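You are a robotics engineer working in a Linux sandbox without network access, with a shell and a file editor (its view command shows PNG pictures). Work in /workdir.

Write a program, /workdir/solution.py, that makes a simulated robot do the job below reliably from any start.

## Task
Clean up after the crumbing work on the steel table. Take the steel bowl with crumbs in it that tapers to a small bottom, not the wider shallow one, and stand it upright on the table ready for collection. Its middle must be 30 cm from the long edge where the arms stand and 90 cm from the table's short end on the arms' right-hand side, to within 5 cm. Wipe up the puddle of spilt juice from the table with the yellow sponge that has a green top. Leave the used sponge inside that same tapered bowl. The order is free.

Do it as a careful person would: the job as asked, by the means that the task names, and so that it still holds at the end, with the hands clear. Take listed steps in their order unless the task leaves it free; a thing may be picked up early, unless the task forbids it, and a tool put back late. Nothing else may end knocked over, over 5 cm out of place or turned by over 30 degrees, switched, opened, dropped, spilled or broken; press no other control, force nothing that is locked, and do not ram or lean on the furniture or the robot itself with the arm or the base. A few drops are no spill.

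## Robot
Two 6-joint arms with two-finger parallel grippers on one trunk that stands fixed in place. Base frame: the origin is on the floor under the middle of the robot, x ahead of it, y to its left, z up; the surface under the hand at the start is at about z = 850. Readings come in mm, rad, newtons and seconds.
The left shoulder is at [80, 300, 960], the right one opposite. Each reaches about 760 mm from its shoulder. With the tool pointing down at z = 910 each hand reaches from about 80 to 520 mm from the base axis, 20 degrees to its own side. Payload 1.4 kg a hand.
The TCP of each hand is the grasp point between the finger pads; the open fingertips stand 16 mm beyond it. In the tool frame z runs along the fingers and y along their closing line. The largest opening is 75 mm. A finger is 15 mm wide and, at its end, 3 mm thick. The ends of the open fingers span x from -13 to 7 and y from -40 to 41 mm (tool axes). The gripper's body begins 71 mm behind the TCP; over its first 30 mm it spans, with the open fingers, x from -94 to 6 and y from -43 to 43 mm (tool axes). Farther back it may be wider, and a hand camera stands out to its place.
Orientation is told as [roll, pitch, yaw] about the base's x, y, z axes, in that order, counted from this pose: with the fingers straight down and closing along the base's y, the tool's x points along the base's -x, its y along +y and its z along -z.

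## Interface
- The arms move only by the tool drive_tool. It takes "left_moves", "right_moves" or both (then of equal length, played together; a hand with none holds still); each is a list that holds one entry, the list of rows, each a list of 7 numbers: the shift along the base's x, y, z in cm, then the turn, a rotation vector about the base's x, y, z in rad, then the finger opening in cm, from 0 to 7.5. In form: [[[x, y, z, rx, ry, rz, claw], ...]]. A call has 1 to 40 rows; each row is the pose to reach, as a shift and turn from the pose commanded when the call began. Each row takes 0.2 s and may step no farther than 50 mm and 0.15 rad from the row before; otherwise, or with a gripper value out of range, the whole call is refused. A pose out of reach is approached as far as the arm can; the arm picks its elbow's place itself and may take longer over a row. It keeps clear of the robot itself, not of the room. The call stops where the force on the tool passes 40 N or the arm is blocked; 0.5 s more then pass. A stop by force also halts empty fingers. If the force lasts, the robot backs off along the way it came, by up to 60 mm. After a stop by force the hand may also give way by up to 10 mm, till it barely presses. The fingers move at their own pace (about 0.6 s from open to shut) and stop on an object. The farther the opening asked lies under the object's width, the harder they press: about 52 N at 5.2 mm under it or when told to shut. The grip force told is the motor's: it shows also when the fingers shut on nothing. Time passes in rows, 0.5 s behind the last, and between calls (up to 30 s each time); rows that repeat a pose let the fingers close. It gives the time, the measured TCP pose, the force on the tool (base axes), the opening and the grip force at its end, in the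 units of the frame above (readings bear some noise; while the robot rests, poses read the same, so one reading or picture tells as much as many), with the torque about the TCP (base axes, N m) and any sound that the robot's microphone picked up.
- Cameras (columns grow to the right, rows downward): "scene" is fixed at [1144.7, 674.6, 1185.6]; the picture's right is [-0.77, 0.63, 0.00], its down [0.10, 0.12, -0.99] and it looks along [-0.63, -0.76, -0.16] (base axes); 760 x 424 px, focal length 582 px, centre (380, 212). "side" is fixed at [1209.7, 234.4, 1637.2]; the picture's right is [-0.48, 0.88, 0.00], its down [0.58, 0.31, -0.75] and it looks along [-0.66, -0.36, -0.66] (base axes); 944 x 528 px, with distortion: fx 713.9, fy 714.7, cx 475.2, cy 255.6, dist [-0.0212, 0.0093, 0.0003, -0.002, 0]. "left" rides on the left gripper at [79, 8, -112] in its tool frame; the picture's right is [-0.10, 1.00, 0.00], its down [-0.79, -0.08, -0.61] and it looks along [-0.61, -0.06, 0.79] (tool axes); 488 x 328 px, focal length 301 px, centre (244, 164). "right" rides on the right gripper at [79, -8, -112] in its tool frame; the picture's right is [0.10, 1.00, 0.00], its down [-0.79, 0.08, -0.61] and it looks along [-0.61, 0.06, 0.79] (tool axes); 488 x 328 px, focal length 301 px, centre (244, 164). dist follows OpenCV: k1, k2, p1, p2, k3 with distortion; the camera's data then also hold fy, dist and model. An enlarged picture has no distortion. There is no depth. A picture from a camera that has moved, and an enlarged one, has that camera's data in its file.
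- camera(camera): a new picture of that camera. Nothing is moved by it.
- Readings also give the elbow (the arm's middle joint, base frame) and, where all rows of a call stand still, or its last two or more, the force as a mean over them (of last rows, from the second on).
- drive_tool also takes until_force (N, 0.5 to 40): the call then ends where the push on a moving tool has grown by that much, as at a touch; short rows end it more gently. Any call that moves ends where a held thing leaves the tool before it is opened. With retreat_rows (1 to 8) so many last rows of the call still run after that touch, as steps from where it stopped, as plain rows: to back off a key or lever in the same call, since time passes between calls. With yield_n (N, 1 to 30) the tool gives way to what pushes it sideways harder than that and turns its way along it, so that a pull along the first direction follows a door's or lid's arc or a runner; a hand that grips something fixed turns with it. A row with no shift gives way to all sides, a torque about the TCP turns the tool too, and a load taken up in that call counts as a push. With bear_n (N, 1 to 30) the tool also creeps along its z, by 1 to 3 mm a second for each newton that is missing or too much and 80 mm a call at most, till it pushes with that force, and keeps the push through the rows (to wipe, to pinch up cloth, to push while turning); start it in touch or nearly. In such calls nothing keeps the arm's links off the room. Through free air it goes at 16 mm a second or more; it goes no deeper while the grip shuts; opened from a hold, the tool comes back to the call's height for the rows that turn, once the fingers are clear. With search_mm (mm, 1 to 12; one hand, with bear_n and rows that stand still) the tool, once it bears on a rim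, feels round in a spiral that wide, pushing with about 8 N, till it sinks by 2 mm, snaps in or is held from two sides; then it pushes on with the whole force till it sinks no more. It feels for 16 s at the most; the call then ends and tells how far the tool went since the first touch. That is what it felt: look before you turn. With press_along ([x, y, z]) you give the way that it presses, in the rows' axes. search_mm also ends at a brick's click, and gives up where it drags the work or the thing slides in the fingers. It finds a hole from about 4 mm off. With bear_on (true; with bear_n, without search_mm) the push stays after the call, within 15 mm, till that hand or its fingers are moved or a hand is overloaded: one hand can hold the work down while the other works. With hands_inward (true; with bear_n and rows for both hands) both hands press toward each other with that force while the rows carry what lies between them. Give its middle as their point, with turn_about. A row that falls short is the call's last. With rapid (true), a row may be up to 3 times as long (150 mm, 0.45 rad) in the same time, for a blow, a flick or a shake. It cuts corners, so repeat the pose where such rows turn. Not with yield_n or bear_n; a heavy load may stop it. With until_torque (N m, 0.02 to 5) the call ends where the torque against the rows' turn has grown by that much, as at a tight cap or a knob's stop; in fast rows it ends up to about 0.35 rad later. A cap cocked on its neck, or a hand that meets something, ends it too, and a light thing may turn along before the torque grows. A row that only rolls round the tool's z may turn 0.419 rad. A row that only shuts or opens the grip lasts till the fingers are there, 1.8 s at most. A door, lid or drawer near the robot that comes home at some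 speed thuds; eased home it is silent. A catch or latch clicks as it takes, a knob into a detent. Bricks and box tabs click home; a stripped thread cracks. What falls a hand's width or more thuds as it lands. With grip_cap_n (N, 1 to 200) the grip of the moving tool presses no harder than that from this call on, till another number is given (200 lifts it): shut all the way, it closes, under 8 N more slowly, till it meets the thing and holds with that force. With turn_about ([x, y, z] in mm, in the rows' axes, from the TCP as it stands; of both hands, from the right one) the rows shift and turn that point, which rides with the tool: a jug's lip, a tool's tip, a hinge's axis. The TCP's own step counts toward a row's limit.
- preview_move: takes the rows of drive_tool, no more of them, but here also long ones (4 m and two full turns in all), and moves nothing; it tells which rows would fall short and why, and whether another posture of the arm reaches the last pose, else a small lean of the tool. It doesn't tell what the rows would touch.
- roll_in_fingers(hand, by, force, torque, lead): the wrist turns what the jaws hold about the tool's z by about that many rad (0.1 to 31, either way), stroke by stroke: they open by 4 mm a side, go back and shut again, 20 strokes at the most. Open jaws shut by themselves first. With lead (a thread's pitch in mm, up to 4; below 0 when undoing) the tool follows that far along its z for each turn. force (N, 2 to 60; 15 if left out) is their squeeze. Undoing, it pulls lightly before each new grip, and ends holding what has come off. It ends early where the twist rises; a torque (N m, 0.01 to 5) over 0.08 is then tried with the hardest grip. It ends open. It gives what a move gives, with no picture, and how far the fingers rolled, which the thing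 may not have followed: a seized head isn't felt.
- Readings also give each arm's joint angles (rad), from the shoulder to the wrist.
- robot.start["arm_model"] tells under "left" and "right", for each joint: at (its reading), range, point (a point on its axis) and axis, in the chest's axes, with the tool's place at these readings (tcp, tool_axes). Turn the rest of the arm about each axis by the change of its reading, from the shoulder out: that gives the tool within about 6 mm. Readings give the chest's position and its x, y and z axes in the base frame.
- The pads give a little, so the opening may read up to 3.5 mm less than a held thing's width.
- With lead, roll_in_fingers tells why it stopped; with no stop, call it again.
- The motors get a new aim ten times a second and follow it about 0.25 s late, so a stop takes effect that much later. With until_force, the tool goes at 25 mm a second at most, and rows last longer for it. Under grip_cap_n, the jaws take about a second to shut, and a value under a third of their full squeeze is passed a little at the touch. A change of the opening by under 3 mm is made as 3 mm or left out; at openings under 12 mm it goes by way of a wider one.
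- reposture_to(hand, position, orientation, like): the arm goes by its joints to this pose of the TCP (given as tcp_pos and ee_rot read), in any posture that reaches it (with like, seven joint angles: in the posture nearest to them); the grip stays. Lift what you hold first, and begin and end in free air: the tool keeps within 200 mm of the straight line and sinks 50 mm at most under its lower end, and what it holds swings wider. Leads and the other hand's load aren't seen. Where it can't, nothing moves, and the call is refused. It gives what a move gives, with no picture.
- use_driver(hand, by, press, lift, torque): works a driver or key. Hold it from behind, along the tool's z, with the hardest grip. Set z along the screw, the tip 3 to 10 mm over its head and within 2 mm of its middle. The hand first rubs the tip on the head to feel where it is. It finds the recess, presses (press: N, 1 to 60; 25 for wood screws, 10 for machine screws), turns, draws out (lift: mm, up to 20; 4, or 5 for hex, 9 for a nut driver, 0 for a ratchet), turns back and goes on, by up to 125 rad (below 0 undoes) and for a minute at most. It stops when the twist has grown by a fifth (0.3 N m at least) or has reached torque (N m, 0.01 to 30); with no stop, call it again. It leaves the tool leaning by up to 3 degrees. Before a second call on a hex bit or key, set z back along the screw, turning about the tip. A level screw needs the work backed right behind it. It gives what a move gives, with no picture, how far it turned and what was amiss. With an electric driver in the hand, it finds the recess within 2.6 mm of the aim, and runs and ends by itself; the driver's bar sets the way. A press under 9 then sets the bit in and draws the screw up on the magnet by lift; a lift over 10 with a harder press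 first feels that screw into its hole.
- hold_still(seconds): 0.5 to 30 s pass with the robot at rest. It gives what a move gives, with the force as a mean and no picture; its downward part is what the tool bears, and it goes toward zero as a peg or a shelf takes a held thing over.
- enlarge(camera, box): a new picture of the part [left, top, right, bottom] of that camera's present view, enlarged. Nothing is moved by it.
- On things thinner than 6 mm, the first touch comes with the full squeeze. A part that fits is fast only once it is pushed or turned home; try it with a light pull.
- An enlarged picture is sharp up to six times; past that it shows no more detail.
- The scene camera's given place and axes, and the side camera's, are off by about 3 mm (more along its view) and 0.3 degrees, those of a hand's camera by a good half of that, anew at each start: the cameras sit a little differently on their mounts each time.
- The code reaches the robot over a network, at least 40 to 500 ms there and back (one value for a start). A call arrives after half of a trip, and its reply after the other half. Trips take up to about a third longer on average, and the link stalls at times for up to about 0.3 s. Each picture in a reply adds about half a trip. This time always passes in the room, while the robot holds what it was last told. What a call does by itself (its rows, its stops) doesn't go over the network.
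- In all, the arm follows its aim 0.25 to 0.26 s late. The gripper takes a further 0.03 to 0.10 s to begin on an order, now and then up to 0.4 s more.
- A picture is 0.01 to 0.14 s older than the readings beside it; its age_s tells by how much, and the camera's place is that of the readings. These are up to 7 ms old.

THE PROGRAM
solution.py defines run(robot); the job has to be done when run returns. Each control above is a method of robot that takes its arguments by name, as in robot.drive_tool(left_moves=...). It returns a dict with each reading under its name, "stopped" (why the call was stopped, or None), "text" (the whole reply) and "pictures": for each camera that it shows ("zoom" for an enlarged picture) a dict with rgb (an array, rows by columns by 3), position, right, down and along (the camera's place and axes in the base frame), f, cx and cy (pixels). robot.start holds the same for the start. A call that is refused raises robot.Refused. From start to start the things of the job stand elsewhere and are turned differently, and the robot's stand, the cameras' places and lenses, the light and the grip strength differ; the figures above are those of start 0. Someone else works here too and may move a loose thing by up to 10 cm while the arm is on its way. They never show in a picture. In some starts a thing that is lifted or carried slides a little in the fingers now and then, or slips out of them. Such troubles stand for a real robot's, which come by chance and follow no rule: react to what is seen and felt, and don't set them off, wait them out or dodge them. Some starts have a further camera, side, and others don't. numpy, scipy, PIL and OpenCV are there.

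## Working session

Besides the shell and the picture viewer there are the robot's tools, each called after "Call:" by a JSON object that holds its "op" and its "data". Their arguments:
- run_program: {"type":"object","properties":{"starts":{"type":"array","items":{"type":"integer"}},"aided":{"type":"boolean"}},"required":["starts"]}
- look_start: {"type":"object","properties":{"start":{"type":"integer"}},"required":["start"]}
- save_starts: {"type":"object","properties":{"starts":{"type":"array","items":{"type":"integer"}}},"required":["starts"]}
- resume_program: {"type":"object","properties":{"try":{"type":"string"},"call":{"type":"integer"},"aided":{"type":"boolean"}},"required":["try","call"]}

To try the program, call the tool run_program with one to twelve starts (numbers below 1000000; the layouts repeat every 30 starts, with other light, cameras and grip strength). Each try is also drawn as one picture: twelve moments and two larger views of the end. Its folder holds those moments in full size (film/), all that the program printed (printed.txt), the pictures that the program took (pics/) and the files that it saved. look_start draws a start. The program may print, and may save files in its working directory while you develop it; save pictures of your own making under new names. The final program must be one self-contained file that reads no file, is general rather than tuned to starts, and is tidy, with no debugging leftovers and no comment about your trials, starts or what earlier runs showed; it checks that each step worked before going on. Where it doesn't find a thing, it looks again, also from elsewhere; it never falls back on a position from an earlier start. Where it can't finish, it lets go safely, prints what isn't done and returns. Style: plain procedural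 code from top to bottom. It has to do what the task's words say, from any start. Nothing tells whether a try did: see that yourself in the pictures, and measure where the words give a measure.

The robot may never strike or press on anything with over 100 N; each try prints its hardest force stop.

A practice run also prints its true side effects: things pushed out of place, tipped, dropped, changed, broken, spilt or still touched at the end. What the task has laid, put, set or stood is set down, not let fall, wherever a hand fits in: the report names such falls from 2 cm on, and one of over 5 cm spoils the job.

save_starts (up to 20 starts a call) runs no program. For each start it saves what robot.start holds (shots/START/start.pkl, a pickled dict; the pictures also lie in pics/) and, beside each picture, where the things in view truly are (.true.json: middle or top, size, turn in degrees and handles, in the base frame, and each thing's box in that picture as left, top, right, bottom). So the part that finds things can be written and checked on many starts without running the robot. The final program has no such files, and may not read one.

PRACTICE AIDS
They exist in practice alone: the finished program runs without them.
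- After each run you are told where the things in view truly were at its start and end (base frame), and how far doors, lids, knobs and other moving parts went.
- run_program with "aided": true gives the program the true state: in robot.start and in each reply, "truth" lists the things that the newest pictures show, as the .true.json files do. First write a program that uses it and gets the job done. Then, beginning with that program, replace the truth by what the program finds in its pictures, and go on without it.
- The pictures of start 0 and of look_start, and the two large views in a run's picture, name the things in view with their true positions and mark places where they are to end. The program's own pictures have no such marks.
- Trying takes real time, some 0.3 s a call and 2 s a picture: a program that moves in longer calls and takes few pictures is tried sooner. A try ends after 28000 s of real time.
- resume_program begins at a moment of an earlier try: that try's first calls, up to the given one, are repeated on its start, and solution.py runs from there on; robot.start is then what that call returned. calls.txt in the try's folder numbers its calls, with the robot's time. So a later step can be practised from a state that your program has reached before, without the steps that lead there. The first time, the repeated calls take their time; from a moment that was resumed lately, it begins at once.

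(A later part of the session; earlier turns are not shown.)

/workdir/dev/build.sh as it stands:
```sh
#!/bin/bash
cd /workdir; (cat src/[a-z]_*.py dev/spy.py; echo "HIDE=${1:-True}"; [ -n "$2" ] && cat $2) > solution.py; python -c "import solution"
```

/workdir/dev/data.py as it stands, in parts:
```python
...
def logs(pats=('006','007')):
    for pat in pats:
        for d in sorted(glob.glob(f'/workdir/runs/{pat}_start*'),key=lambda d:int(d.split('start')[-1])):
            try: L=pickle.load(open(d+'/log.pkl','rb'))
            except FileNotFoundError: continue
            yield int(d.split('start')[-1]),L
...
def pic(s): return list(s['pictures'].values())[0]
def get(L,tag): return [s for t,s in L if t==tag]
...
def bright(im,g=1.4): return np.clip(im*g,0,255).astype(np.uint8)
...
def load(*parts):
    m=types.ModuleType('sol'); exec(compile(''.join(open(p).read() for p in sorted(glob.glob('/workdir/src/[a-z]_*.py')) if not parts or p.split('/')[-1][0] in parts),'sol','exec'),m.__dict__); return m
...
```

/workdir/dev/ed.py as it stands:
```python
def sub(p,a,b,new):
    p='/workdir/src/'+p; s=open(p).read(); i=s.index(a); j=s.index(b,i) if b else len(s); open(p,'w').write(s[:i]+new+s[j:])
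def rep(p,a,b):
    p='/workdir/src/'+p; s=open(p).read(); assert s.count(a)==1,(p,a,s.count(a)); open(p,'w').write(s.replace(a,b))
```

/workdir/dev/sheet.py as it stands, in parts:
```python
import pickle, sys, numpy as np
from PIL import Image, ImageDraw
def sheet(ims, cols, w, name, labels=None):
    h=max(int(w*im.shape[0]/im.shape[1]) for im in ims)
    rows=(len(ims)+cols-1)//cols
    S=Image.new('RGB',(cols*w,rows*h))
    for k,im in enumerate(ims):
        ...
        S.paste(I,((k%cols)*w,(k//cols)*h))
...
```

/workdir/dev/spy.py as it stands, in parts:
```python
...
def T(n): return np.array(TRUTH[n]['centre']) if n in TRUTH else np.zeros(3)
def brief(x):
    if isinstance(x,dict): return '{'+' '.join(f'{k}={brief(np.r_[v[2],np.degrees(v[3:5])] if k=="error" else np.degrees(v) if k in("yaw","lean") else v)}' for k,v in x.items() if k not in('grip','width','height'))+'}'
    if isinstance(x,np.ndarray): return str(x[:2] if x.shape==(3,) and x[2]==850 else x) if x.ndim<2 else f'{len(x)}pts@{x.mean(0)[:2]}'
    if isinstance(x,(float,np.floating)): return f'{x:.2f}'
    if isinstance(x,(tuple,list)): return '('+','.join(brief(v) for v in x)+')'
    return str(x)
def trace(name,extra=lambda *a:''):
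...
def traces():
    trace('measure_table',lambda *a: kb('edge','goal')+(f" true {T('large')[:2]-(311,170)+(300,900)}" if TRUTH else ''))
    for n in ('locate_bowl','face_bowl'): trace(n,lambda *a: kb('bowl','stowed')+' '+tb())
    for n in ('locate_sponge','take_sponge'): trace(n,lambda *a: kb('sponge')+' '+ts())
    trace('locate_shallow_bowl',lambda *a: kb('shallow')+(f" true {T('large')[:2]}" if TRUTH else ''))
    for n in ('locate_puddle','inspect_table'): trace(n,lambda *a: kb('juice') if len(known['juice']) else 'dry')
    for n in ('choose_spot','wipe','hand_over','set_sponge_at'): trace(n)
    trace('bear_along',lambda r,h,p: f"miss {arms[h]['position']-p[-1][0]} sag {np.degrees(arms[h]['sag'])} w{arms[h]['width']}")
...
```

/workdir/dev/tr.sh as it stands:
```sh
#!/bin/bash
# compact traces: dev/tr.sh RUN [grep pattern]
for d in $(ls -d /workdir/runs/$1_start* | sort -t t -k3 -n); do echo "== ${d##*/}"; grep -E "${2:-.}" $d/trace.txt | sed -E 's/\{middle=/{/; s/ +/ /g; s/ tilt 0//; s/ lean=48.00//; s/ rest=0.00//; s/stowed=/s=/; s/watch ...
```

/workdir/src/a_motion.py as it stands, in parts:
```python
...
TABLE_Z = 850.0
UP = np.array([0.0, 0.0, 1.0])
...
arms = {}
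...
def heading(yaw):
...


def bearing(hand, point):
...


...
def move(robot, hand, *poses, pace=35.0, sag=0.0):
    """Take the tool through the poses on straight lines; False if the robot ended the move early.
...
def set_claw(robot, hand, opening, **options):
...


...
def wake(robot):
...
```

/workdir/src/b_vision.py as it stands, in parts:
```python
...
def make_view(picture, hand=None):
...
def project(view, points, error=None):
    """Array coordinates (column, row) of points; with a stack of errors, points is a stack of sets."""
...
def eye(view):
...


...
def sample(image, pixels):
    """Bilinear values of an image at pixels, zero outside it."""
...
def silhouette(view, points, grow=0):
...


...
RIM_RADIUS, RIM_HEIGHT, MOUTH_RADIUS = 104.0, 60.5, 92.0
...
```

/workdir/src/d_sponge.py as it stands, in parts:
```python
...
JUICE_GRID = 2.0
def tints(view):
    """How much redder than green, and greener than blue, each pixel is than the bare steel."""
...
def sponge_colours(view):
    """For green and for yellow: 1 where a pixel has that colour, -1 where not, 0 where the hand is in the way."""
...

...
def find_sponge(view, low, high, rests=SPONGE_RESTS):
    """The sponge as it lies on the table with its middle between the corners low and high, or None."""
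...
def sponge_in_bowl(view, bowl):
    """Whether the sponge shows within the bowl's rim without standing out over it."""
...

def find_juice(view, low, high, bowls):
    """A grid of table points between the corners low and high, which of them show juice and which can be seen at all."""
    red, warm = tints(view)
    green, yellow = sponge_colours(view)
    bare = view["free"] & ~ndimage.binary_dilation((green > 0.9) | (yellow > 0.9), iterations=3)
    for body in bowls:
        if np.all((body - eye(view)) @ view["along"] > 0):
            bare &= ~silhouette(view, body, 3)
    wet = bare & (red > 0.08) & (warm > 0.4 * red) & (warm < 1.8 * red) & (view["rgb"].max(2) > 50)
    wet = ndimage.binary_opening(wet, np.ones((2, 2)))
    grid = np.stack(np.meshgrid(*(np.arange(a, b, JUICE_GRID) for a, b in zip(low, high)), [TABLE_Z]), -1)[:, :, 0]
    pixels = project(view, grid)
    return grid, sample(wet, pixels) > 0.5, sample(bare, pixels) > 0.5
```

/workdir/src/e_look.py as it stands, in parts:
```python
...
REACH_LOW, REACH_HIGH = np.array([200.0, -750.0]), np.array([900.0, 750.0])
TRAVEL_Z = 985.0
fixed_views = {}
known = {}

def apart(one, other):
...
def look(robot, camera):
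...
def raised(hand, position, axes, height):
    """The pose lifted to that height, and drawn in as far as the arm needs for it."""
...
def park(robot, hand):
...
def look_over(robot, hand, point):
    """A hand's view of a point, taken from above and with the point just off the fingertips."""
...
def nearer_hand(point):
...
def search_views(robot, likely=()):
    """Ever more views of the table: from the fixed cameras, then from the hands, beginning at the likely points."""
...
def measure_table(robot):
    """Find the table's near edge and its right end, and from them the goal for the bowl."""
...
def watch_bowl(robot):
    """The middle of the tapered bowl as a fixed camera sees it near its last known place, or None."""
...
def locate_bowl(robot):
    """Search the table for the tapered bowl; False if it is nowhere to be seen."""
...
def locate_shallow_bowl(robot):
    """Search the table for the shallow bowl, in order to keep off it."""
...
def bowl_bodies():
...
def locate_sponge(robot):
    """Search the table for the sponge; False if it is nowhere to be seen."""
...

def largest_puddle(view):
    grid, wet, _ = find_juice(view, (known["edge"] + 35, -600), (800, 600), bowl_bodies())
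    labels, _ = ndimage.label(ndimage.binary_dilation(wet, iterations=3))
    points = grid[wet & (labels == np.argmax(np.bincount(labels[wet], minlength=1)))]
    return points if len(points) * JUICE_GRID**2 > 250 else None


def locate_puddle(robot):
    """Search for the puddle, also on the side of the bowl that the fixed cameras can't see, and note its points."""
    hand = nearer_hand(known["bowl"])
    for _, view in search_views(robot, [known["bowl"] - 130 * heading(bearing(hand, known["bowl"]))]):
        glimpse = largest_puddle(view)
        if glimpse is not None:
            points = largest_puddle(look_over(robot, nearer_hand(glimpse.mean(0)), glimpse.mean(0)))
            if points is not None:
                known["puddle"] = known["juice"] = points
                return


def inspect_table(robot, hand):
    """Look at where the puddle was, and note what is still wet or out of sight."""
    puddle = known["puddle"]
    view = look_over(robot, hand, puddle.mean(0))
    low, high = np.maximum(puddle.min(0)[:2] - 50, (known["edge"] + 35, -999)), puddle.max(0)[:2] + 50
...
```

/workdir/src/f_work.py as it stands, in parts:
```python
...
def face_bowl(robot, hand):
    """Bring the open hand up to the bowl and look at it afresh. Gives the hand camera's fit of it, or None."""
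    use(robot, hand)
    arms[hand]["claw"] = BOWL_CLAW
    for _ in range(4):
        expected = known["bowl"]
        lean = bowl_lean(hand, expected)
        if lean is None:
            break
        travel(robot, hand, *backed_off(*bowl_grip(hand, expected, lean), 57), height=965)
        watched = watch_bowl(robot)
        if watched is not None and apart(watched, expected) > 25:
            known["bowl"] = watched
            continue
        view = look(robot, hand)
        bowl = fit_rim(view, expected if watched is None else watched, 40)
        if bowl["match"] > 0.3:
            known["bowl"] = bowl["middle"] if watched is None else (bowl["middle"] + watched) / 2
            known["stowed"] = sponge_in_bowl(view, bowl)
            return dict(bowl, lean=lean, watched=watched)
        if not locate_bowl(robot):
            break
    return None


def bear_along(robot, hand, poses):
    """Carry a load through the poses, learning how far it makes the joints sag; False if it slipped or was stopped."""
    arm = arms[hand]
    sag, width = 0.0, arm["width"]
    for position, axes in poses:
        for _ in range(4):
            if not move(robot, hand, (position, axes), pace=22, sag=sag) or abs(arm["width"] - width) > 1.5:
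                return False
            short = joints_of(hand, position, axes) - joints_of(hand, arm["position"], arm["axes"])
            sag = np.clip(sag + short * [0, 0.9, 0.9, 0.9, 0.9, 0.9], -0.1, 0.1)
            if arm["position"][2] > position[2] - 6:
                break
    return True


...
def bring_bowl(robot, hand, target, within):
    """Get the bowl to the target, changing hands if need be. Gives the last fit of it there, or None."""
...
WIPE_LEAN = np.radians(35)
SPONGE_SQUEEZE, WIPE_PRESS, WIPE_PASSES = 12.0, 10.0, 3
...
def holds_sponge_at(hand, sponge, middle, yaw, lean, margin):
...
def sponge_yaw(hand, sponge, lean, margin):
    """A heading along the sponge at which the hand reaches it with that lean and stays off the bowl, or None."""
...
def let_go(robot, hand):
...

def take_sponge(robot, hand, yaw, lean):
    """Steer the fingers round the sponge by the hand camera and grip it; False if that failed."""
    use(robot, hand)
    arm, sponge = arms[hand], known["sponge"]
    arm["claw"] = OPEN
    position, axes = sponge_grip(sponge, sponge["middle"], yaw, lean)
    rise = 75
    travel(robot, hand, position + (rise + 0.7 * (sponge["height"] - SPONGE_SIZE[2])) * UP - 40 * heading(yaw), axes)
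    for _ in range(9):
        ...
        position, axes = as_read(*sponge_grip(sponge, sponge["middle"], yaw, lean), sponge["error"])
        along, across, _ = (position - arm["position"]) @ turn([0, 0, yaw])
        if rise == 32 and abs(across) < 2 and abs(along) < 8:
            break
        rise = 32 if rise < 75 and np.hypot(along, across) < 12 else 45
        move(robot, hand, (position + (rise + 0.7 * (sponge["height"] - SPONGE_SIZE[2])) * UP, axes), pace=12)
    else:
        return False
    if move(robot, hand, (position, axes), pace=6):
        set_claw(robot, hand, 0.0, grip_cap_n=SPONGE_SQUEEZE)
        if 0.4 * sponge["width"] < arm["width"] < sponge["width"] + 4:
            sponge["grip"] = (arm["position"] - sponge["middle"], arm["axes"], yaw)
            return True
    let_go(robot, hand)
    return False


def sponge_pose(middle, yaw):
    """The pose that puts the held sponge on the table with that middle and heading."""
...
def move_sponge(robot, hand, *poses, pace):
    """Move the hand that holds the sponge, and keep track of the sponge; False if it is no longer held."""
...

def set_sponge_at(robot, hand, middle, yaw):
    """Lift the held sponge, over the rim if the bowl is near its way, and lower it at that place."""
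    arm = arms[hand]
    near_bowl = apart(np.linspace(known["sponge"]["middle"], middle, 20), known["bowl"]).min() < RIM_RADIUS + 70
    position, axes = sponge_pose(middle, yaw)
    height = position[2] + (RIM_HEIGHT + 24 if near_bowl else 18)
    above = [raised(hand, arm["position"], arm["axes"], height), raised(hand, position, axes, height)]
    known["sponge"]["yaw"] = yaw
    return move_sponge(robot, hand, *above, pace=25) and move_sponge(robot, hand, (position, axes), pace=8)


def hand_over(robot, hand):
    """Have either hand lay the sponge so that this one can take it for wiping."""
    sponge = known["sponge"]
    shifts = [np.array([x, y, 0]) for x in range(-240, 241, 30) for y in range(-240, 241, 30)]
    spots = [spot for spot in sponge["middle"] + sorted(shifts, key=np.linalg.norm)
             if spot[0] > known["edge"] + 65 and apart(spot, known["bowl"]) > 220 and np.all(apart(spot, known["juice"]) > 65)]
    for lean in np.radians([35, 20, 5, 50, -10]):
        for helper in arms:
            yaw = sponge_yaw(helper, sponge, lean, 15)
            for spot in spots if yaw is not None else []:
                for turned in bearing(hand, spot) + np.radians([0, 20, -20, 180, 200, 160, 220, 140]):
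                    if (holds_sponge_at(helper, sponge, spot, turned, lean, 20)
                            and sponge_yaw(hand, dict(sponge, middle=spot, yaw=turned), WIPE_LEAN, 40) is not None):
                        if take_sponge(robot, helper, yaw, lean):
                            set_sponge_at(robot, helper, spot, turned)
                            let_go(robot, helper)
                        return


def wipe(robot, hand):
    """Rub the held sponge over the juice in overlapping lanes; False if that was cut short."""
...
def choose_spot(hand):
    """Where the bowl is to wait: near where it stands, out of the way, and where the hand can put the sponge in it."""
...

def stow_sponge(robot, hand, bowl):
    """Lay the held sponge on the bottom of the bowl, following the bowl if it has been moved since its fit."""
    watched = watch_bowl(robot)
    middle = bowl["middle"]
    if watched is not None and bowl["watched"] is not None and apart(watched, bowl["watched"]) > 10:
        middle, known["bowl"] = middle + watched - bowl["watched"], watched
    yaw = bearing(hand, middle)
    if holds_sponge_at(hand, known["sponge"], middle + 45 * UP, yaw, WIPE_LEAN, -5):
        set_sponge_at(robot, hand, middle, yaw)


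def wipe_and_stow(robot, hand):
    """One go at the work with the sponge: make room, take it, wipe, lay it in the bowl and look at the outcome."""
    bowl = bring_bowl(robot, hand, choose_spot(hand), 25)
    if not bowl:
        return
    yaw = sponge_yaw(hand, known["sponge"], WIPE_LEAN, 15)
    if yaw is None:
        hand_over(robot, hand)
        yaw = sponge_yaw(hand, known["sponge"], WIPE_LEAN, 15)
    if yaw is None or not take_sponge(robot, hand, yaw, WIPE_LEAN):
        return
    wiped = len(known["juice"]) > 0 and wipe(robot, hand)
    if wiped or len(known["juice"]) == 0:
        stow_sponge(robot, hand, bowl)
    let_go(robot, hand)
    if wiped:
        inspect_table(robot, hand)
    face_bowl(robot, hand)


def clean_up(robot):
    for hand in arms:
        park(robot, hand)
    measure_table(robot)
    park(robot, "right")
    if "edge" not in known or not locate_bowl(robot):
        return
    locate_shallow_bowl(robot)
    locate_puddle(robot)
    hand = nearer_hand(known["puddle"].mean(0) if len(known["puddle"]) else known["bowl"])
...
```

```bash
cd /workdir/dev && python - <<'E'
from ed import *
sub('d_sponge.py','def find_juice',None,'''def find_juice(view, low, high, bowls, least):
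    """The patches of juice of at least that area between the corners low and high, each as a grid of table points."""
    red, warm = tints(view)
    green, yellow = sponge_colours(view)
    bare = view["free"] & ~ndimage.binary_dilation((green > 0.9) | (yellow > 0.9), iterations=3)
    for body in bowls:
        if np.all((body - eye(view)) @ view["along"] > 0):
            bare &= ~silhouette(view, body, 3)
    wet = bare & (red > 0.08) & (warm > 0.4 * red) & (warm < 1.8 * red) & (view["rgb"].max(2) > 50)
    grid = np.stack(np.meshgrid(*(np.arange(a, b, JUICE_GRID) for a, b in zip(low, high)), [TABLE_Z]), -1)[:, :, 0]
    wet = sample(ndimage.binary_opening(wet, np.ones((2, 2))), project(view, grid)) > 0.5
    labels, _ = ndimage.label(ndimage.binary_dilation(wet, iterations=3))
    areas = np.bincount(labels[wet]) * JUICE_GRID**2
    return [grid[wet & (labels == label)] for label in np.flatnonzero(areas >= least)]
''')
sub('e_look.py','def largest_puddle',None,'''def largest_puddle(view):
    return max(find_juice(view, (known["edge"] + 35, -600), (800, 600), bowl_bodies(), 250), key=len, default=None)


def locate_puddle(robot):
    """Search for the puddle, also on the side of the bowl that the fixed cameras can't see, and note its points."""
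    hand = nearer_hand(known["bowl"])
    for _, view in search_views(robot, [known["bowl"] - 130 * heading(bearing(hand, known["bowl"]))]):
        glimpse = largest_puddle(view)
        if glimpse is not None:
            points = largest_puddle(look_over(robot, nearer_hand(glimpse.mean(0)), glimpse.mean(0)))
            if points is not None:
                known["puddle"] = known["juice"] = points
                return


def wet_points(robot, hand):
    """The juice that the hand sees in and round the puddle's place."""
    puddle = known["puddle"]
    view = look_over(robot, hand, puddle.mean(0))
    low, high = np.maximum(puddle.min(0)[:2] - 70, (known["edge"] + 35, -np.inf)), puddle.max(0)[:2] + 70
    return np.vstack([NO_POINTS, *find_juice(view, low, high, bowl_bodies(), 40)])
''')
rep('e_look.py','TRAVEL_Z = 985.0\n','TRAVEL_Z = 985.0\nNO_POINTS = np.zeros((0, 3))\n')
rep('f_work.py','def bear_along','''def bowl_shift(robot, bowl):
    """How far a fixed camera sees the bowl moved since a hand faced it; zero if it has stayed."""
    watched = watch_bowl(robot)
    if watched is None or bowl["watched"] is None or apart(watched, bowl["watched"]) < 15:
        return np.zeros(3)
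    known["bowl"] = watched
    return watched - bowl["watched"]


def bear_along''')
rep('f_work.py','''    if move(robot, hand, (position, axes), pace=6):
        set_claw(robot, hand, 0.0, grip_cap_n=SPONGE_SQUEEZE)
        if 0.4 * sponge["width"] < arm["width"] < sponge["width"] + 4:
            sponge["grip"] = (arm["position"] - sponge["middle"], arm["axes"], yaw)
            return True
''','''    if move(robot, hand, (position, axes), pace=6) and sponge_between_fingers(robot, hand):
        set_claw(robot, hand, 0.0, grip_cap_n=SPONGE_SQUEEZE)
        if 0.4 * sponge["width"] < arm["width"] < sponge["width"] + 4:
            sponge["grip"] = (arm["position"] - sponge["middle"], arm["axes"], yaw)
            known["stowed"] = False
            return True
''')
rep('f_work.py','def take_sponge','''def sponge_between_fingers(robot, hand):
    """Whether the sponge still lies where the open hand was steered to."""
    sponge = known["sponge"]
    seen = find_sponge(look(robot, hand), sponge["middle"][:2] - 130, sponge["middle"][:2] + 130, [sponge["rest"]])
    return bool(seen) and apart(seen["middle"], sponge["middle"]) < 25


def take_sponge''')
sub('f_work.py','def set_sponge_at','def hand_over','''def hold_sponge_over(robot, hand, middle, yaw):
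    """Lift the held sponge, over the rim if the bowl is near its way, and bring it above that place."""
    arm = arms[hand]
    near_bowl = apart(np.linspace(known["sponge"]["middle"], middle, 20), known["bowl"]).min() < RIM_RADIUS + 70
    position, axes = sponge_pose(middle, yaw)
    height = position[2] + (RIM_HEIGHT + 24 if near_bowl else 18)
    known["sponge"]["yaw"] = yaw
    return move_sponge(robot, hand, raised(hand, arm["position"], arm["axes"], height),
                       raised(hand, position, axes, height), pace=25)


def set_sponge_at(robot, hand, middle, yaw):
    return hold_sponge_over(robot, hand, middle, yaw) and move_sponge(robot, hand, sponge_pose(middle, yaw), pace=8)


''')
sub('f_work.py','def stow_sponge',None,'''def stow_sponge(robot, hand, bowl):
    """Lay the held sponge on the bottom of the bowl, following the bowl if it is moved; else lay it back."""
    origin = known["sponge"]["middle"], known["sponge"]["yaw"]
    shift = bowl_shift(robot, bowl)
    for _ in range(3):
        middle = bowl["middle"] + shift
        yaw = bearing(hand, middle)
        if not holds_sponge_at(hand, known["sponge"], middle + 45 * UP, yaw, WIPE_LEAN, -10):
            break
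        if not hold_sponge_over(robot, hand, middle, yaw):
            return
        shift = bowl_shift(robot, bowl)
        if apart(bowl["middle"] + shift, middle) < 15:
            move_sponge(robot, hand, sponge_pose(middle, yaw), pace=8)
            return
    set_sponge_at(robot, hand, *origin)


def wipe_and_stow(robot, hand):
    """One go at the work with the sponge: make room, take it, wipe, lay it in the bowl and look at the outcome."""
    bowl = bring_bowl(robot, hand, choose_spot(hand), 25)
    if bowl and len(known["juice"]):
        known["juice"] = np.vstack([known["juice"], wet_points(robot, hand)])
        known["puddle"] = np.vstack([known["puddle"], known["juice"]])
    if not bowl or apart(choose_spot(hand), known["bowl"]) > 45:
        return
    yaw = sponge_yaw(hand, known["sponge"], WIPE_LEAN, 15)
    if yaw is None:
        hand_over(robot, hand)
        yaw = sponge_yaw(hand, known["sponge"], WIPE_LEAN, 15)
    if yaw is None or not take_sponge(robot, hand, yaw, WIPE_LEAN):
        return
    wiped = len(known["juice"]) > 0 and not bowl_shift(robot, bowl).any() and wipe(robot, hand)
    if wiped or len(known["juice"]) == 0:
        stow_sponge(robot, hand, bowl)
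    let_go(robot, hand)
    if wiped:
        known["juice"] = wet_points(robot, hand)
    face_bowl(robot, hand)


def stand_bowl(robot, hand):
    """Bring the bowl to its goal, take the hands away and see that it is still there."""
    bowl = bring_bowl(robot, hand, known["goal"], 15)
    for each in arms:
        park(robot, each)
    if bowl:
        bowl_shift(robot, bowl)
    known["placed"] = apart(known["bowl"], known["goal"]) < 25


def clean_up(robot):
    for hand in arms:
        park(robot, hand)
    measure_table(robot)
    park(robot, "right")
    if "edge" not in known or not locate_bowl(robot):
        return
    locate_shallow_bowl(robot)
    locate_puddle(robot)
    hand = nearer_hand(known["puddle"].mean(0) if len(known["puddle"]) else known["bowl"])
    for tries_left in range(10, 0, -1):
        sponge_work = len(known["juice"]) > 0 or not known["stowed"]
        if sponge_work and tries_left > 2 and locate_sponge(robot):
            known["placed"] = False
            wipe_and_stow(robot, hand)
        elif "goal" in known and not known["placed"]:
            stand_bowl(robot, hand)
        else:
            return


def run(robot):
    wake(robot)
    fixed_views.clear()
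    fixed_views.update({name: make_view(picture) for name, picture in robot.start["pictures"].items() if name not in arms})
    known.clear()
    known.update(puddle=NO_POINTS, juice=NO_POINTS, stowed=False, placed=False)
    try:
        clean_up(robot)
    except robot.Refused as refusal:
        print("The robot refused a call:", refusal)
    for hand in arms:
        if arms[hand]["claw"] == 0:
            let_go(robot, hand)
        park(robot, hand)
    undone = [what for what, done in (("wiping up the puddle", len(known["puddle"]) > 0 and len(known["juice"]) == 0),
                                      ("leaving the sponge in the bowl", known["stowed"]),
                                      ("standing the bowl in its place", known["placed"])) if not done]
    print("Not done: " + ", ".join(undone) if undone else "The job is done.")
''')
s=open('spy.py').read()
s=s.replace("for n in ('locate_puddle','inspect_table'):","trace('wet_points',lambda *a: 'true %s'%(T('large')[:2]-(311,170)+(197,652))); trace('bowl_shift',tb); trace('sponge_between_fingers')\n    for n in ('locate_puddle',):")
s=s.replace("if x.ndim<2 else f'{len(x)}pts@{x.mean(0)[:2]}'","if x.ndim<2 else f'{len(x)}pts@{x.mean(0)[:2] if len(x) else 0}'")
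open('spy.py','w').write(s)
E
cd ..; dev/build.sh False
```

```text
(no output)
```

```bash
cd /workdir/dev && python - <<'E'
from ed import *
rep('f_work.py','tries_left > 2 and locate_sponge(robot):','tries_left > 2 and ("sponge" in known and known["stowed"] or locate_sponge(robot)):')
rep('f_work.py','''            known["stowed"] = sponge_in_bowl(view, bowl)
''','''            known["stowed"] = sponge_in_bowl(view, bowl)
            if known["stowed"] and "sponge" in known:
                known["sponge"]["middle"] = known["bowl"]
''')
E
cd ..; dev/build.sh False
```

```text
(no output)
```

Call:
{"op": "run_program", "data": {"starts": [12,13,14,15,16,17,18,19], "aided": true}}

```text
start 12: the program ran to its end; ended at 194 s after 97 calls; force stops 0; side effects: none; picture: runs/011_start12/film.png
truly, at the start (base frame, mm): tapered steel bowl middle [664.0, -129.0, 880.0], turned 63.0 degrees; steel table top [930.0, 150.0, 850.0], turned -90.0 degrees; sponge middle [401.0, -48.0, 866.0]; wiping rag middle [400.0, -620.0, 855.0], its own corners [[365.0, -692.0, 852.0], [336.0, -674.0, 851.0], [331.0, -649.0, 860.0], [409.0, -697.0, 851.0]], 30% lying open; large shallow steel bowl middle [641.0, -530.0, 875.0], turned -90.0 degrees
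truly, at the end (base frame, mm): tapered steel bowl middle [629.0, 188.0, 880.0], turned 88.0 degrees; steel table top [930.0, 150.0, 850.0], turned -90.0 degrees; sponge middle [623.0, 197.0, 868.0]; wiping rag middle [400.0, -620.0, 855.0], its own corners [[365.0, -692.0, 852.0], [336.0, -674.0, 851.0], [331.0, -649.0, 860.0], [409.0, -697.0, 851.0]], 30% lying open; large shallow steel bowl middle [641.0, -530.0, 875.0], turned -90.0 degrees
The job is done. cpu 23s stops 0

start 13: the program ran to its end; ended at 206 s after 91 calls; force stops 0; side effects: none; picture: runs/011_start13/film.png
truly, at the start (base frame, mm): tapered steel bowl middle [727.0, -249.0, 880.0], turned -136.0 degrees; steel table top [980.0, 50.0, 850.0], turned -90.0 degrees; sponge middle [452.0, -119.0, 866.0]; wiping rag middle [450.0, -720.0, 855.0], its own corners [[415.0, -792.0, 852.0], [386.0, -774.0, 851.0], [381.0, -749.0, 860.0], [459.0, -797.0, 851.0]], 30% lying open; large shallow steel bowl middle [691.0, -630.0, 875.0], turned -90.0 degrees
truly, at the end (base frame, mm): tapered steel bowl middle [672.0, 96.0, 880.0], turned -107.0 degrees; steel table top [980.0, 50.0, 850.0], turned -90.0 degrees; sponge middle [676.0, 102.0, 868.0]; wiping rag middle [450.0, -720.0, 855.0], its own corners [[415.0, -792.0, 852.0], [386.0, -774.0, 851.0], [381.0, -749.0, 860.0], [459.0, -797.0, 851.0]], 30% lying open
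The job is done. cpu 22s stops 0

start 14: the program ran to its end; ended at 190 s after 107 calls; force stops 0; side effects: none; picture: runs/011_start14/film.png
truly, at the start (base frame, mm): tapered steel bowl middle [662.0, -179.0, 880.0], turned -32.0 degrees; steel table top [930.0, 100.0, 850.0], turned -90.0 degrees; sponge middle [376.0, 68.0, 866.0]; wiping rag middle [400.0, -670.0, 855.0], its own corners [[365.0, -742.0, 852.0], [336.0, -724.0, 851.0], [331.0, -699.0, 860.0], [409.0, -747.0, 851.0]], 30% lying open; large shallow steel bowl middle [641.0, -580.0, 875.0], turned -90.0 degrees
truly, at the end (base frame, mm): tapered steel bowl middle [633.0, 146.0, 880.0], turned -11.0 degrees; steel table top [930.0, 100.0, 850.0], turned -90.0 degrees; sponge middle [636.0, 150.0, 868.0]; wiping rag middle [400.0, -670.0, 855.0], its own corners [[365.0, -742.0, 852.0], [336.0, -724.0, 851.0], [331.0, -699.0, 860.0], [409.0, -747.0, 851.0]], 30% lying open; large shallow steel bowl middle [641.0, -580.0, 875.0], turned -90.0 degrees
The job is done. cpu 25s stops 0

start 15: the program ran to its end; ended at 159 s after 91 calls; force stops 0; side effects: none; picture: runs/011_start15/film.png
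truly, at the start (base frame, mm): tapered steel bowl middle [672.0, -122.0, 880.0], turned -143.0 degrees; steel table top [930.0, 150.0, 850.0], turned -90.0 degrees; sponge middle [370.0, 70.0, 866.0]; wiping rag middle [400.0, -620.0, 855.0], its own corners [[365.0, -692.0, 852.0], [336.0, -674.0, 851.0], [331.0, -649.0, 860.0], [409.0, -697.0, 851.0]], 30% lying open; large shallow steel bowl middle [641.0, -530.0, 875.0], turned -90.0 degrees
truly, at the end (base frame, mm): tapered steel bowl middle [633.0, 195.0, 880.0], turned -125.0 degrees; steel table top [930.0, 150.0, 850.0], turned -90.0 degrees; sponge middle [640.0, 192.0, 868.0]; wiping rag middle [400.0, -620.0, 855.0], its own corners [[365.0, -692.0, 852.0], [336.0, -674.0, 851.0], [331.0, -649.0, 860.0], [409.0, -697.0, 851.0]], 30% lying open; large shallow steel bowl middle [641.0, -530.0, 875.0], turned -90.0 degrees
The job is done. cpu 21s stops 0

start 16: the program ran to its end; ended at 223 s after 118 calls; force stops 0; side effects: none; picture: runs/011_start16/film.png
truly, at the start (base frame, mm): tapered steel bowl middle [671.0, -180.0, 880.0], turned -90.0 degrees; steel table top [930.0, 100.0, 850.0], turned -90.0 degrees; sponge middle [457.0, 121.0, 866.0]; wiping rag middle [400.0, -670.0, 855.0], its own corners [[365.0, -742.0, 852.0], [336.0, -724.0, 851.0], [331.0, -699.0, 860.0], [409.0, -747.0, 851.0]], 30% lying open; large shallow steel bowl middle [641.0, -580.0, 875.0], turned -90.0 degrees
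truly, at the end (base frame, mm): tapered steel bowl middle [627.0, 138.0, 880.0], turned -72.0 degrees; steel table top [930.0, 100.0, 850.0], turned -90.0 degrees; sponge middle [634.0, 131.0, 868.0]; wiping rag middle [400.0, -670.0, 855.0], its own corners [[365.0, -742.0, 852.0], [336.0, -724.0, 851.0], [331.0, -699.0, 860.0], [409.0, -747.0, 851.0]], 30% lying open; large shallow steel bowl middle [641.0, -580.0, 875.0], turned -90.0 degrees
The job is done. cpu 30s stops 0

start 17: the program ran to its end; ended at 185 s after 92 calls; force stops 0; side effects: none; picture: runs/011_start17/film.png
truly, at the start (base frame, mm): tapered steel bowl middle [613.0, -194.0, 880.0], turned -170.0 degrees; steel table top [880.0, 100.0, 850.0], turned -90.0 degrees; sponge middle [345.0, -94.0, 866.0]; large shallow steel bowl middle [591.0, -580.0, 875.0], turned -90.0 degrees; wiping rag middle [350.0, -670.0, 855.0], its own corners [[315.0, -742.0, 852.0], [286.0, -724.0, 851.0], [281.0, -699.0, 860.0], [359.0, -747.0, 851.0]], 30% lying open
truly, at the end (base frame, mm): tapered steel bowl middle [576.0, 137.0, 880.0], turned -146.0 degrees; steel table top [880.0, 100.0, 850.0], turned -90.0 degrees; sponge middle [576.0, 134.0, 868.0]; wiping rag middle [350.0, -670.0, 855.0], its own corners [[315.0, -742.0, 852.0], [286.0, -724.0, 851.0], [281.0, -699.0, 860.0], [359.0, -747.0, 851.0]], 30% lying open; large shallow steel bowl middle [591.0, -580.0, 875.0], turned -90.0 degrees
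The job is done. cpu 23s stops 0

start 18: the program ran to its end; ended at 187 s after 92 calls; force stops 0; side effects: none; picture: runs/011_start18/film.png
truly, at the start (base frame, mm): tapered steel bowl middle [677.0, -215.0, 880.0], turned 93.0 degrees; sponge middle [363.0, 74.0, 866.0]; large shallow steel bowl middle [641.0, -630.0, 875.0], turned -90.0 degrees; wiping rag middle [400.0, -720.0, 855.0], its own corners [[365.0, -792.0, 852.0], [336.0, -774.0, 851.0], [331.0, -749.0, 860.0], [409.0, -797.0, 851.0]], 30% lying open
truly, at the end (base frame, mm): tapered steel bowl middle [633.0, 115.0, 880.0], turned 134.0 degrees; sponge middle [629.0, 124.0, 868.0]; wiping rag middle [400.0, -720.0, 855.0], its own corners [[365.0, -792.0, 852.0], [336.0, -774.0, 851.0], [331.0, -749.0, 860.0], [409.0, -797.0, 851.0]], 30% lying open; large shallow steel bowl middle [641.0, -630.0, 875.0], turned -90.0 degrees
The job is done. cpu 24s stops 0

start 19: the program ran to its end; ended at 298 s after 192 calls; force stops 0; side effects: none; picture: runs/011_start19/film.png
truly, at the start (base frame, mm): tapered steel bowl middle [651.0, -230.0, 880.0], turned -30.0 degrees; steel table top [930.0, 50.0, 850.0], turned -90.0 degrees; sponge middle [404.0, -160.0, 866.0]; large shallow steel bowl middle [641.0, -630.0, 875.0], turned -90.0 degrees; wiping rag middle [400.0, -720.0, 855.0], its own corners [[365.0, -792.0, 852.0], [336.0, -774.0, 851.0], [331.0, -749.0, 860.0], [409.0, -797.0, 851.0]], 30% lying open
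truly, at the end (base frame, mm): tapered steel bowl middle [630.0, 84.0, 880.0], turned -40.0 degrees; steel table top [930.0, 50.0, 850.0], turned -90.0 degrees; sponge middle [626.0, 60.0, 900.0]; wiping rag middle [400.0, -720.0, 855.0], its own corners [[365.0, -792.0, 852.0], [336.0, -774.0, 851.0], [331.0, -749.0, 860.0], [409.0, -797.0, 851.0]], 30% lying open; large shallow steel bowl middle [641.0, -630.0, 875.0], turned -90.0 degrees
The job is done. cpu 57s stops 0
```

```bash
cd /workdir && dev/tr.sh 011 'measure|puddle|choose|wet_p|hand_over|False [^t]|None  *bowl|!' | head -70; sed -E 's/\{middle=/{/; s/ +/ /g; s/ tilt 0//; s/ lean=48.00//; s/ rest=0.00//; s/stowed=/s=/; s/watched=/w=/; s/error=/e=/; s/match=/m=/' runs/011_start19/trace.txt | cut -c1-200
```

```text
== 011_start12
14 t17 measure_table None edge=330.06 goal=[630.4 198.3] true [630. 200.]
22 t35 locate_puddle None juice=1449pts@[529.3 -50.4]
24 t35 choose_spot right [ 610.1 -280. ] 
42 t69 wet_points right 1432pts@[527.5 -49.3] true [527. -48.]
42 t69 choose_spot right [ 607.6 -272.8] 
68 t135 wet_points right 0pts@0 true [527. -48.]
== 011_start13
14 t21 measure_table None edge=378.52 goal=[677.3 99. ] true [680. 100.]
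22 t40 locate_puddle None juice=1507pts@[ 576.5 -150.7]
24 t40 choose_spot right [ 518.5 -430. ] 
43 t82 wet_points right 1481pts@[ 575.9 -150.7] true [ 577. -148.]
43 t82 choose_spot right [ 521. -429.] 
66 t156 wet_points right 0pts@0 true [ 577. -148.]
== 011_start14
14 t15 measure_table None edge=333.54 goal=[633.3 147.9] true [630. 150.]
23 t31 locate_puddle None juice=1516pts@[529.7 -94.6]
25 t31 choose_spot right [ 593.5 -330. ] 
44 t64 wet_points right 1876pts@[525.4 -96.7] true [527. -98.]
44 t64 choose_spot right [ 592.8 -324.5] 
70 t134 wet_points right 0pts@0 true [527. -98.]
83 t153 bear_along right False miss [ -34.8 -313.6 20.1] sag [ 0. -1.5 -1.2 -4.1 0.8 0.4] w8.2
== 011_start15
14 t14 measure_table None edge=330.05 goal=[630.4 196.7] true [630. 200.]
22 t29 locate_puddle None juice=1527pts@[531.8 -47.3]
24 t29 choose_spot right [ 610.1 -280. ] 
42 t60 wet_points right 1460pts@[531.2 -46.8] true [527. -48.]
42 t60 choose_spot right [ 609.1 -279.5] 
68 t123 wet_points right 0pts@0 true [527. -48.]
== 011_start16
14 t16 measure_table None edge=334.42 goal=[633.2 146.1] true [630. 150.]
23 t33 locate_puddle None juice=1399pts@[527.9 -95. ]
25 t33 choose_spot right [ 604.4 -330. ] 
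43 t66 wet_points right 1319pts@[526.8 -91.9] true [527. -98.]
43 t66 choose_spot right [ 606.6 -330.8] 
57 t93 hand_over right None 
64 t107 take_sponge right False sponge={[426. 146.2] yaw=130.97 e=[13.6 -1.2 11.4] m=0.74} true [427. 119. 866.]
66 t107 choose_spot right [ 606.6 -330.8] 
71 t123 wet_points right 1288pts@[526.3 -91.5] true [527. -98.]
71 t123 choose_spot right [ 606. -332.9] 
94 t183 wet_points right 0pts@0 true [527. -98.]
== 011_start17
14 t18 measure_table None edge=277.67 goal=[575.8 148.3] true [580. 150.]
22 t36 locate_puddle None juice=1468pts@[479. -96.1]
24 t36 choose_spot right [ 617.7 -310. ] 
40 t69 wet_points right 1403pts@[478.1 -93.6] true [477. -98.]
40 t69 choose_spot right [ 618.5 -308.2] 
66 t140 wet_points right 0pts@0 true [477. -98.]
== 011_start18
14 t17 measure_table None edge=328.74 goal=[628.6 105.1] true [630. 100.]
21 t33 locate_puddle None juice=1451pts@[ 529.8 -159.1]
23 t33 choose_spot right [ 598.7 -390. ] 
48 t82 wet_points right 1390pts@[ 528. -156.1] true [ 527. -148.]
48 t82 choose_spot right [ 605.5 -378.8] 
71 t147 wet_points right 0pts@0 true [ 527. -148.]
== 011_start19
16 t17 measure_table None edge=327.37 goal=[627.1 93.1] true [630. 100.]
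24 t32 locate_puddle None juice=1472pts@[ 526.9 -140.7]
26 t32 choose_spot right [ 467.4 -430. ] 
44 t63 wet_points right 1325pts@[ 523.4 -138.4] true [ 527. -148.]
44 t63 choose_spot right [ 474.3 -438.9] 
60 t89 take_sponge right False sponge={[ 442.2 -141.1] yaw=-609.09 rest=1.57 e=[ 3.7 7.2 -6.1] m=0.72} true [ 413. -176. 866.]
62 t89 choose_spot right [ 474.3 -438.9] 
67 t104 wet_points right 1300pts@[ 523.1 -138.1] true [ 527. -148.]
67 t104 choose_spot right [ 466.8 -437.6] 
69 t107 take_sponge right False sponge={[ 418.6 -149.8] yaw=473.25 e=[14.1 1.2 5.6] m=0.61} true [ 413. -176. 866.]
71 t107 choose_spot right [ 466.8 -437.6] 
91 t129 face_bowl right None bowl=[ 467.6 -428.1] s=False true [ 469. -427.]
106 t149 wet_points right 1311pts@[ 523.3 -137.7] true [ 527. -148.]
106 t149 choose_spot right [ 472.7 -439.2] 
16 t17 measure_table None edge=327.37 goal=[627.1 93.1] true [630. 100.]
19 t21 locate_bowl True bowl=[ 651. -224.8] s=False true [ 651. -230.]
21 t21 locate_shallow_bowl None shallow=[ 642.8 -623.3] true [ 641. -630.]
24 t32 locate_puddle None juice=1472pts@[ 526.9 -140.7]
26 t32 locate_sponge True sponge={[ 401.4 -163. ] yaw=-723.62 e=[ 0.2 -0.1 0. ] m=0.93} true [ 404. -160. 866.]
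26 t32 choose_spot right [ 467.4 -430. ] 
29 t38 face_bowl right {[ 657.4 -236.7] e=[-8.3 -2.4 5.3] m=0.35 w=[ 649.6 -226.8]} bowl=[ 653.5 -231.7] s=False true [ 651. -230.]
36 t50 bear_along right True miss [ 2. -1.1 3.7] sag [ 0. -0.7 -0.8 -3. 0.3 0.5] w10.9
42 t57 face_bowl right {[ 481.3 -449.2] e=[-1.5 1.1 5.5] m=0.31 w=[ 467.3 -428.7]} bowl=[ 474.3 -438.9] s=False true [ 469. -427.]
44 t63 wet_points right 1325pts@[ 523.4 -138.4] true [ 527. -148.]
44 t63 choose_spot right [ 474.3 -438.9] 
60 t89 take_sponge right False sponge={[ 442.2 -141.1] yaw=-609.09 rest=1.57 e=[ 3.7 7.2 -6.1] m=0.72} true [ 413. -176. 866.]
62 t89 locate_sponge True sponge={[ 409. -180.9] yaw=210.12 e=[ 0.5 -0.1 0.1] m=0.93} true [ 413. -176. 866.]
62 t89 choose_spot right [ 474.3 -438.9] 
65 t97 face_bowl right {[ 466.7 -445.5] e=[-12.8 1.6 4.9] m=0.31 w=[ 466.9 -429.6]} bowl=[ 466.8 -437.6] s=False true [ 469. -427.]
67 t104 wet_points right 1300pts@[ 523.1 -138.1] true [ 527. -148.]
67 t104 choose_spot right [ 466.8 -437.6] 
69 t107 take_sponge right False sponge={[ 418.6 -149.8] yaw=473.25 e=[14.1 1.2 5.6] m=0.61} true [ 413. -176. 866.]
71 t107 locate_sponge True sponge={[ 409.1 -180.5] yaw=-689.95 e=[ 0.4 -0.1 0.1] m=0.93} true [ 413. -176. 866.]
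71 t107 choose_spot right [ 466.8 -437.6] 
76 t115 locate_bowl True bowl=[ 468. -427.8] s=False true [ 469. -427.]
81 t120 locate_bowl True bowl=[ 467.5 -428.2] s=False true [ 469. -427.]
86 t124 locate_bowl True bowl=[ 467.8 -428. ] s=False true [ 469. -427.]
91 t129 locate_bowl True bowl=[ 467.6 -428.1] s=False true [ 469. -427.]
91 t129 face_bowl right None bowl=[ 467.6 -428.1] s=False true [ 469. -427.]
96 t134 locate_bowl True bowl=[ 468. -427.8] s=False true [ 469. -427.]
101 t138 locate_bowl True bowl=[ 467.9 -427.9] s=False true [ 469. -427.]
104 t142 face_bowl right {[ 477.9 -448.6] e=[-4.7 0.3 5.7] m=0.32 w=[ 467.5 -429.9]} bowl=[ 472.7 -439.2] s=False true [ 469. -427.]
106 t149 wet_points right 1311pts@[ 523.3 -137.7] true [ 527. -148.]
106 t149 choose_spot right [ 472.7 -439.2] 
114 t158 sponge_between_fingers right True 
115 t162 take_sponge right True sponge={[ 409.8 -167.8] yaw=-689.83 e=[-11.6 -3.5 1.8] m=0.97} true [ 412. -173. 866.]
116 t162 bowl_shift [0. 0. 0.] true [ 469. -427.]
118 t167 set_sponge_at right True 
124 t196 wipe right True 
125 t196 bowl_shift [0. 0. 0.] true [ 469. -427.]
127 t201 bowl_shift [0. 0. 0.] true [ 469. -427.]
132 t211 wet_points right 0pts@0 true [ 527. -148.]
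135 t216 face_bowl right {[ 468.2 -450.5] e=[-10.6 2.3 4.2] m=0.34 w=[ 466.5 -429.7]} bowl=[ 467.4 -440.1] s=True true [ 469. -427.]
138 t218 face_bowl right {[ 469.6 -450. ] e=[-9.3 2.7 4.2] m=0.32 w=[ 466.8 -429.6]} bowl=[ 468.2 -439.8] s=True true [ 469. -427.]
148 t236 bear_along right True miss [2.8 0.2 6.6] sag [ 0. -1.4 -1.8 -4.1 0.9 -0. ] w10.5
154 t243 face_bowl right {[633.4 76.7] e=[-12.8 -3.8 3.8] m=0.38 w=[629.9 77. ]} bowl=[631.6 76.8] s=True true [627. 71.]
160 t252 bear_along right True miss [-0.8 -0.8 6.6] sag [ 0. -1.2 -1. -3. 0.4 0.3] w10.5
166 t259 face_bowl right {[652.1 83.9] e=[-2.2 -5.3 4.7] m=0.31 w=[630.7 89.8]} bowl=[641.4 86.9] s=True true [628. 83.]
172 t269 bear_along right True miss [-1.8 -0.3 -1.3] sag [ 0. -1.5 -0.6 -3. 0.5 0.1] w10.5
178 t276 face_bowl right {[643.7 83.6] e=[-6.7 -5.5 4.5] m=0.32 w=[633.2 78.4]} bowl=[638.4 81. ] s=True true [635. 79.]
184 t285 bear_along right True miss [-0.5 1.2 2.4] sag [ 0. -1.5 -1.2 -3.4 0.6 0.1] w10.5
190 t292 face_bowl right {[638. 88.1] e=[-8.2 -4. 6.1] m=0.31 w=[634.1 89.8]} bowl=[636.1 88.9] s=True true [630. 84.]
192 t298 bowl_shift [0. 0. 0.] true [630. 84.]
The job is done.
```

View /workdir/runs/011_start19/film.png

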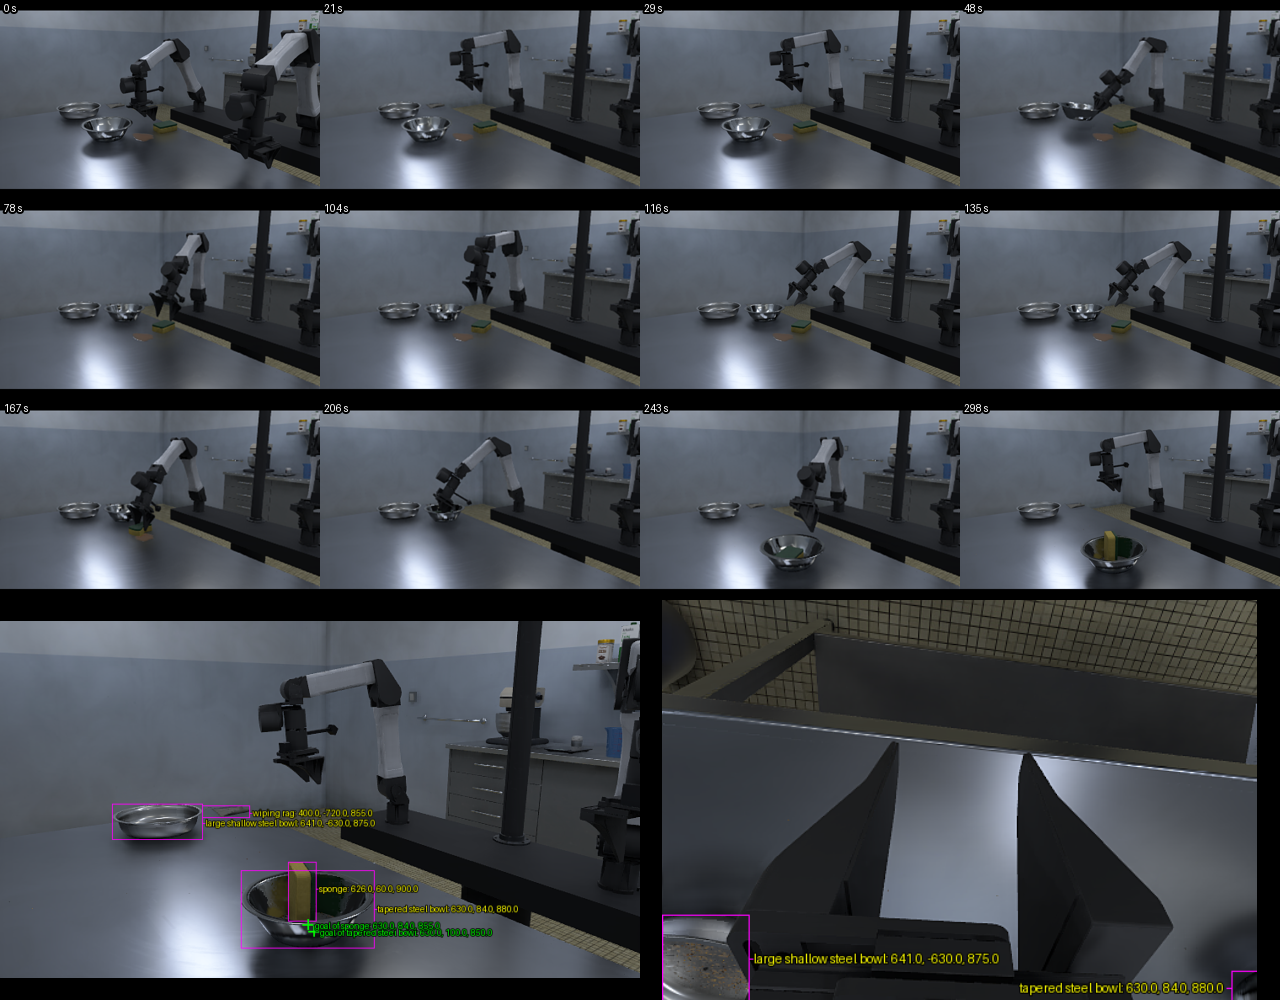

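```bash
cd /workdir/dev && python - <<'E'
from data import *
m=load(); ims=[];lab=[]
for st,L in logs(['011']):
    for t,s in L:
        if 'right' in s['pictures'] and ((st==19 and s.get('n') in (46,48,50,52,54,58,60,69,42,154,166,178,190)) or (st==16 and s.get('n') in (60,62,64))):
            ims.append(bright(pic(s)['rgb'],1.2)); lab.append(f"{st} #{s['n']} {t[:20]}")
sheet(ims,4,400,'/workdir/view/a.png',lab)
E
```

```text
(no output)
```

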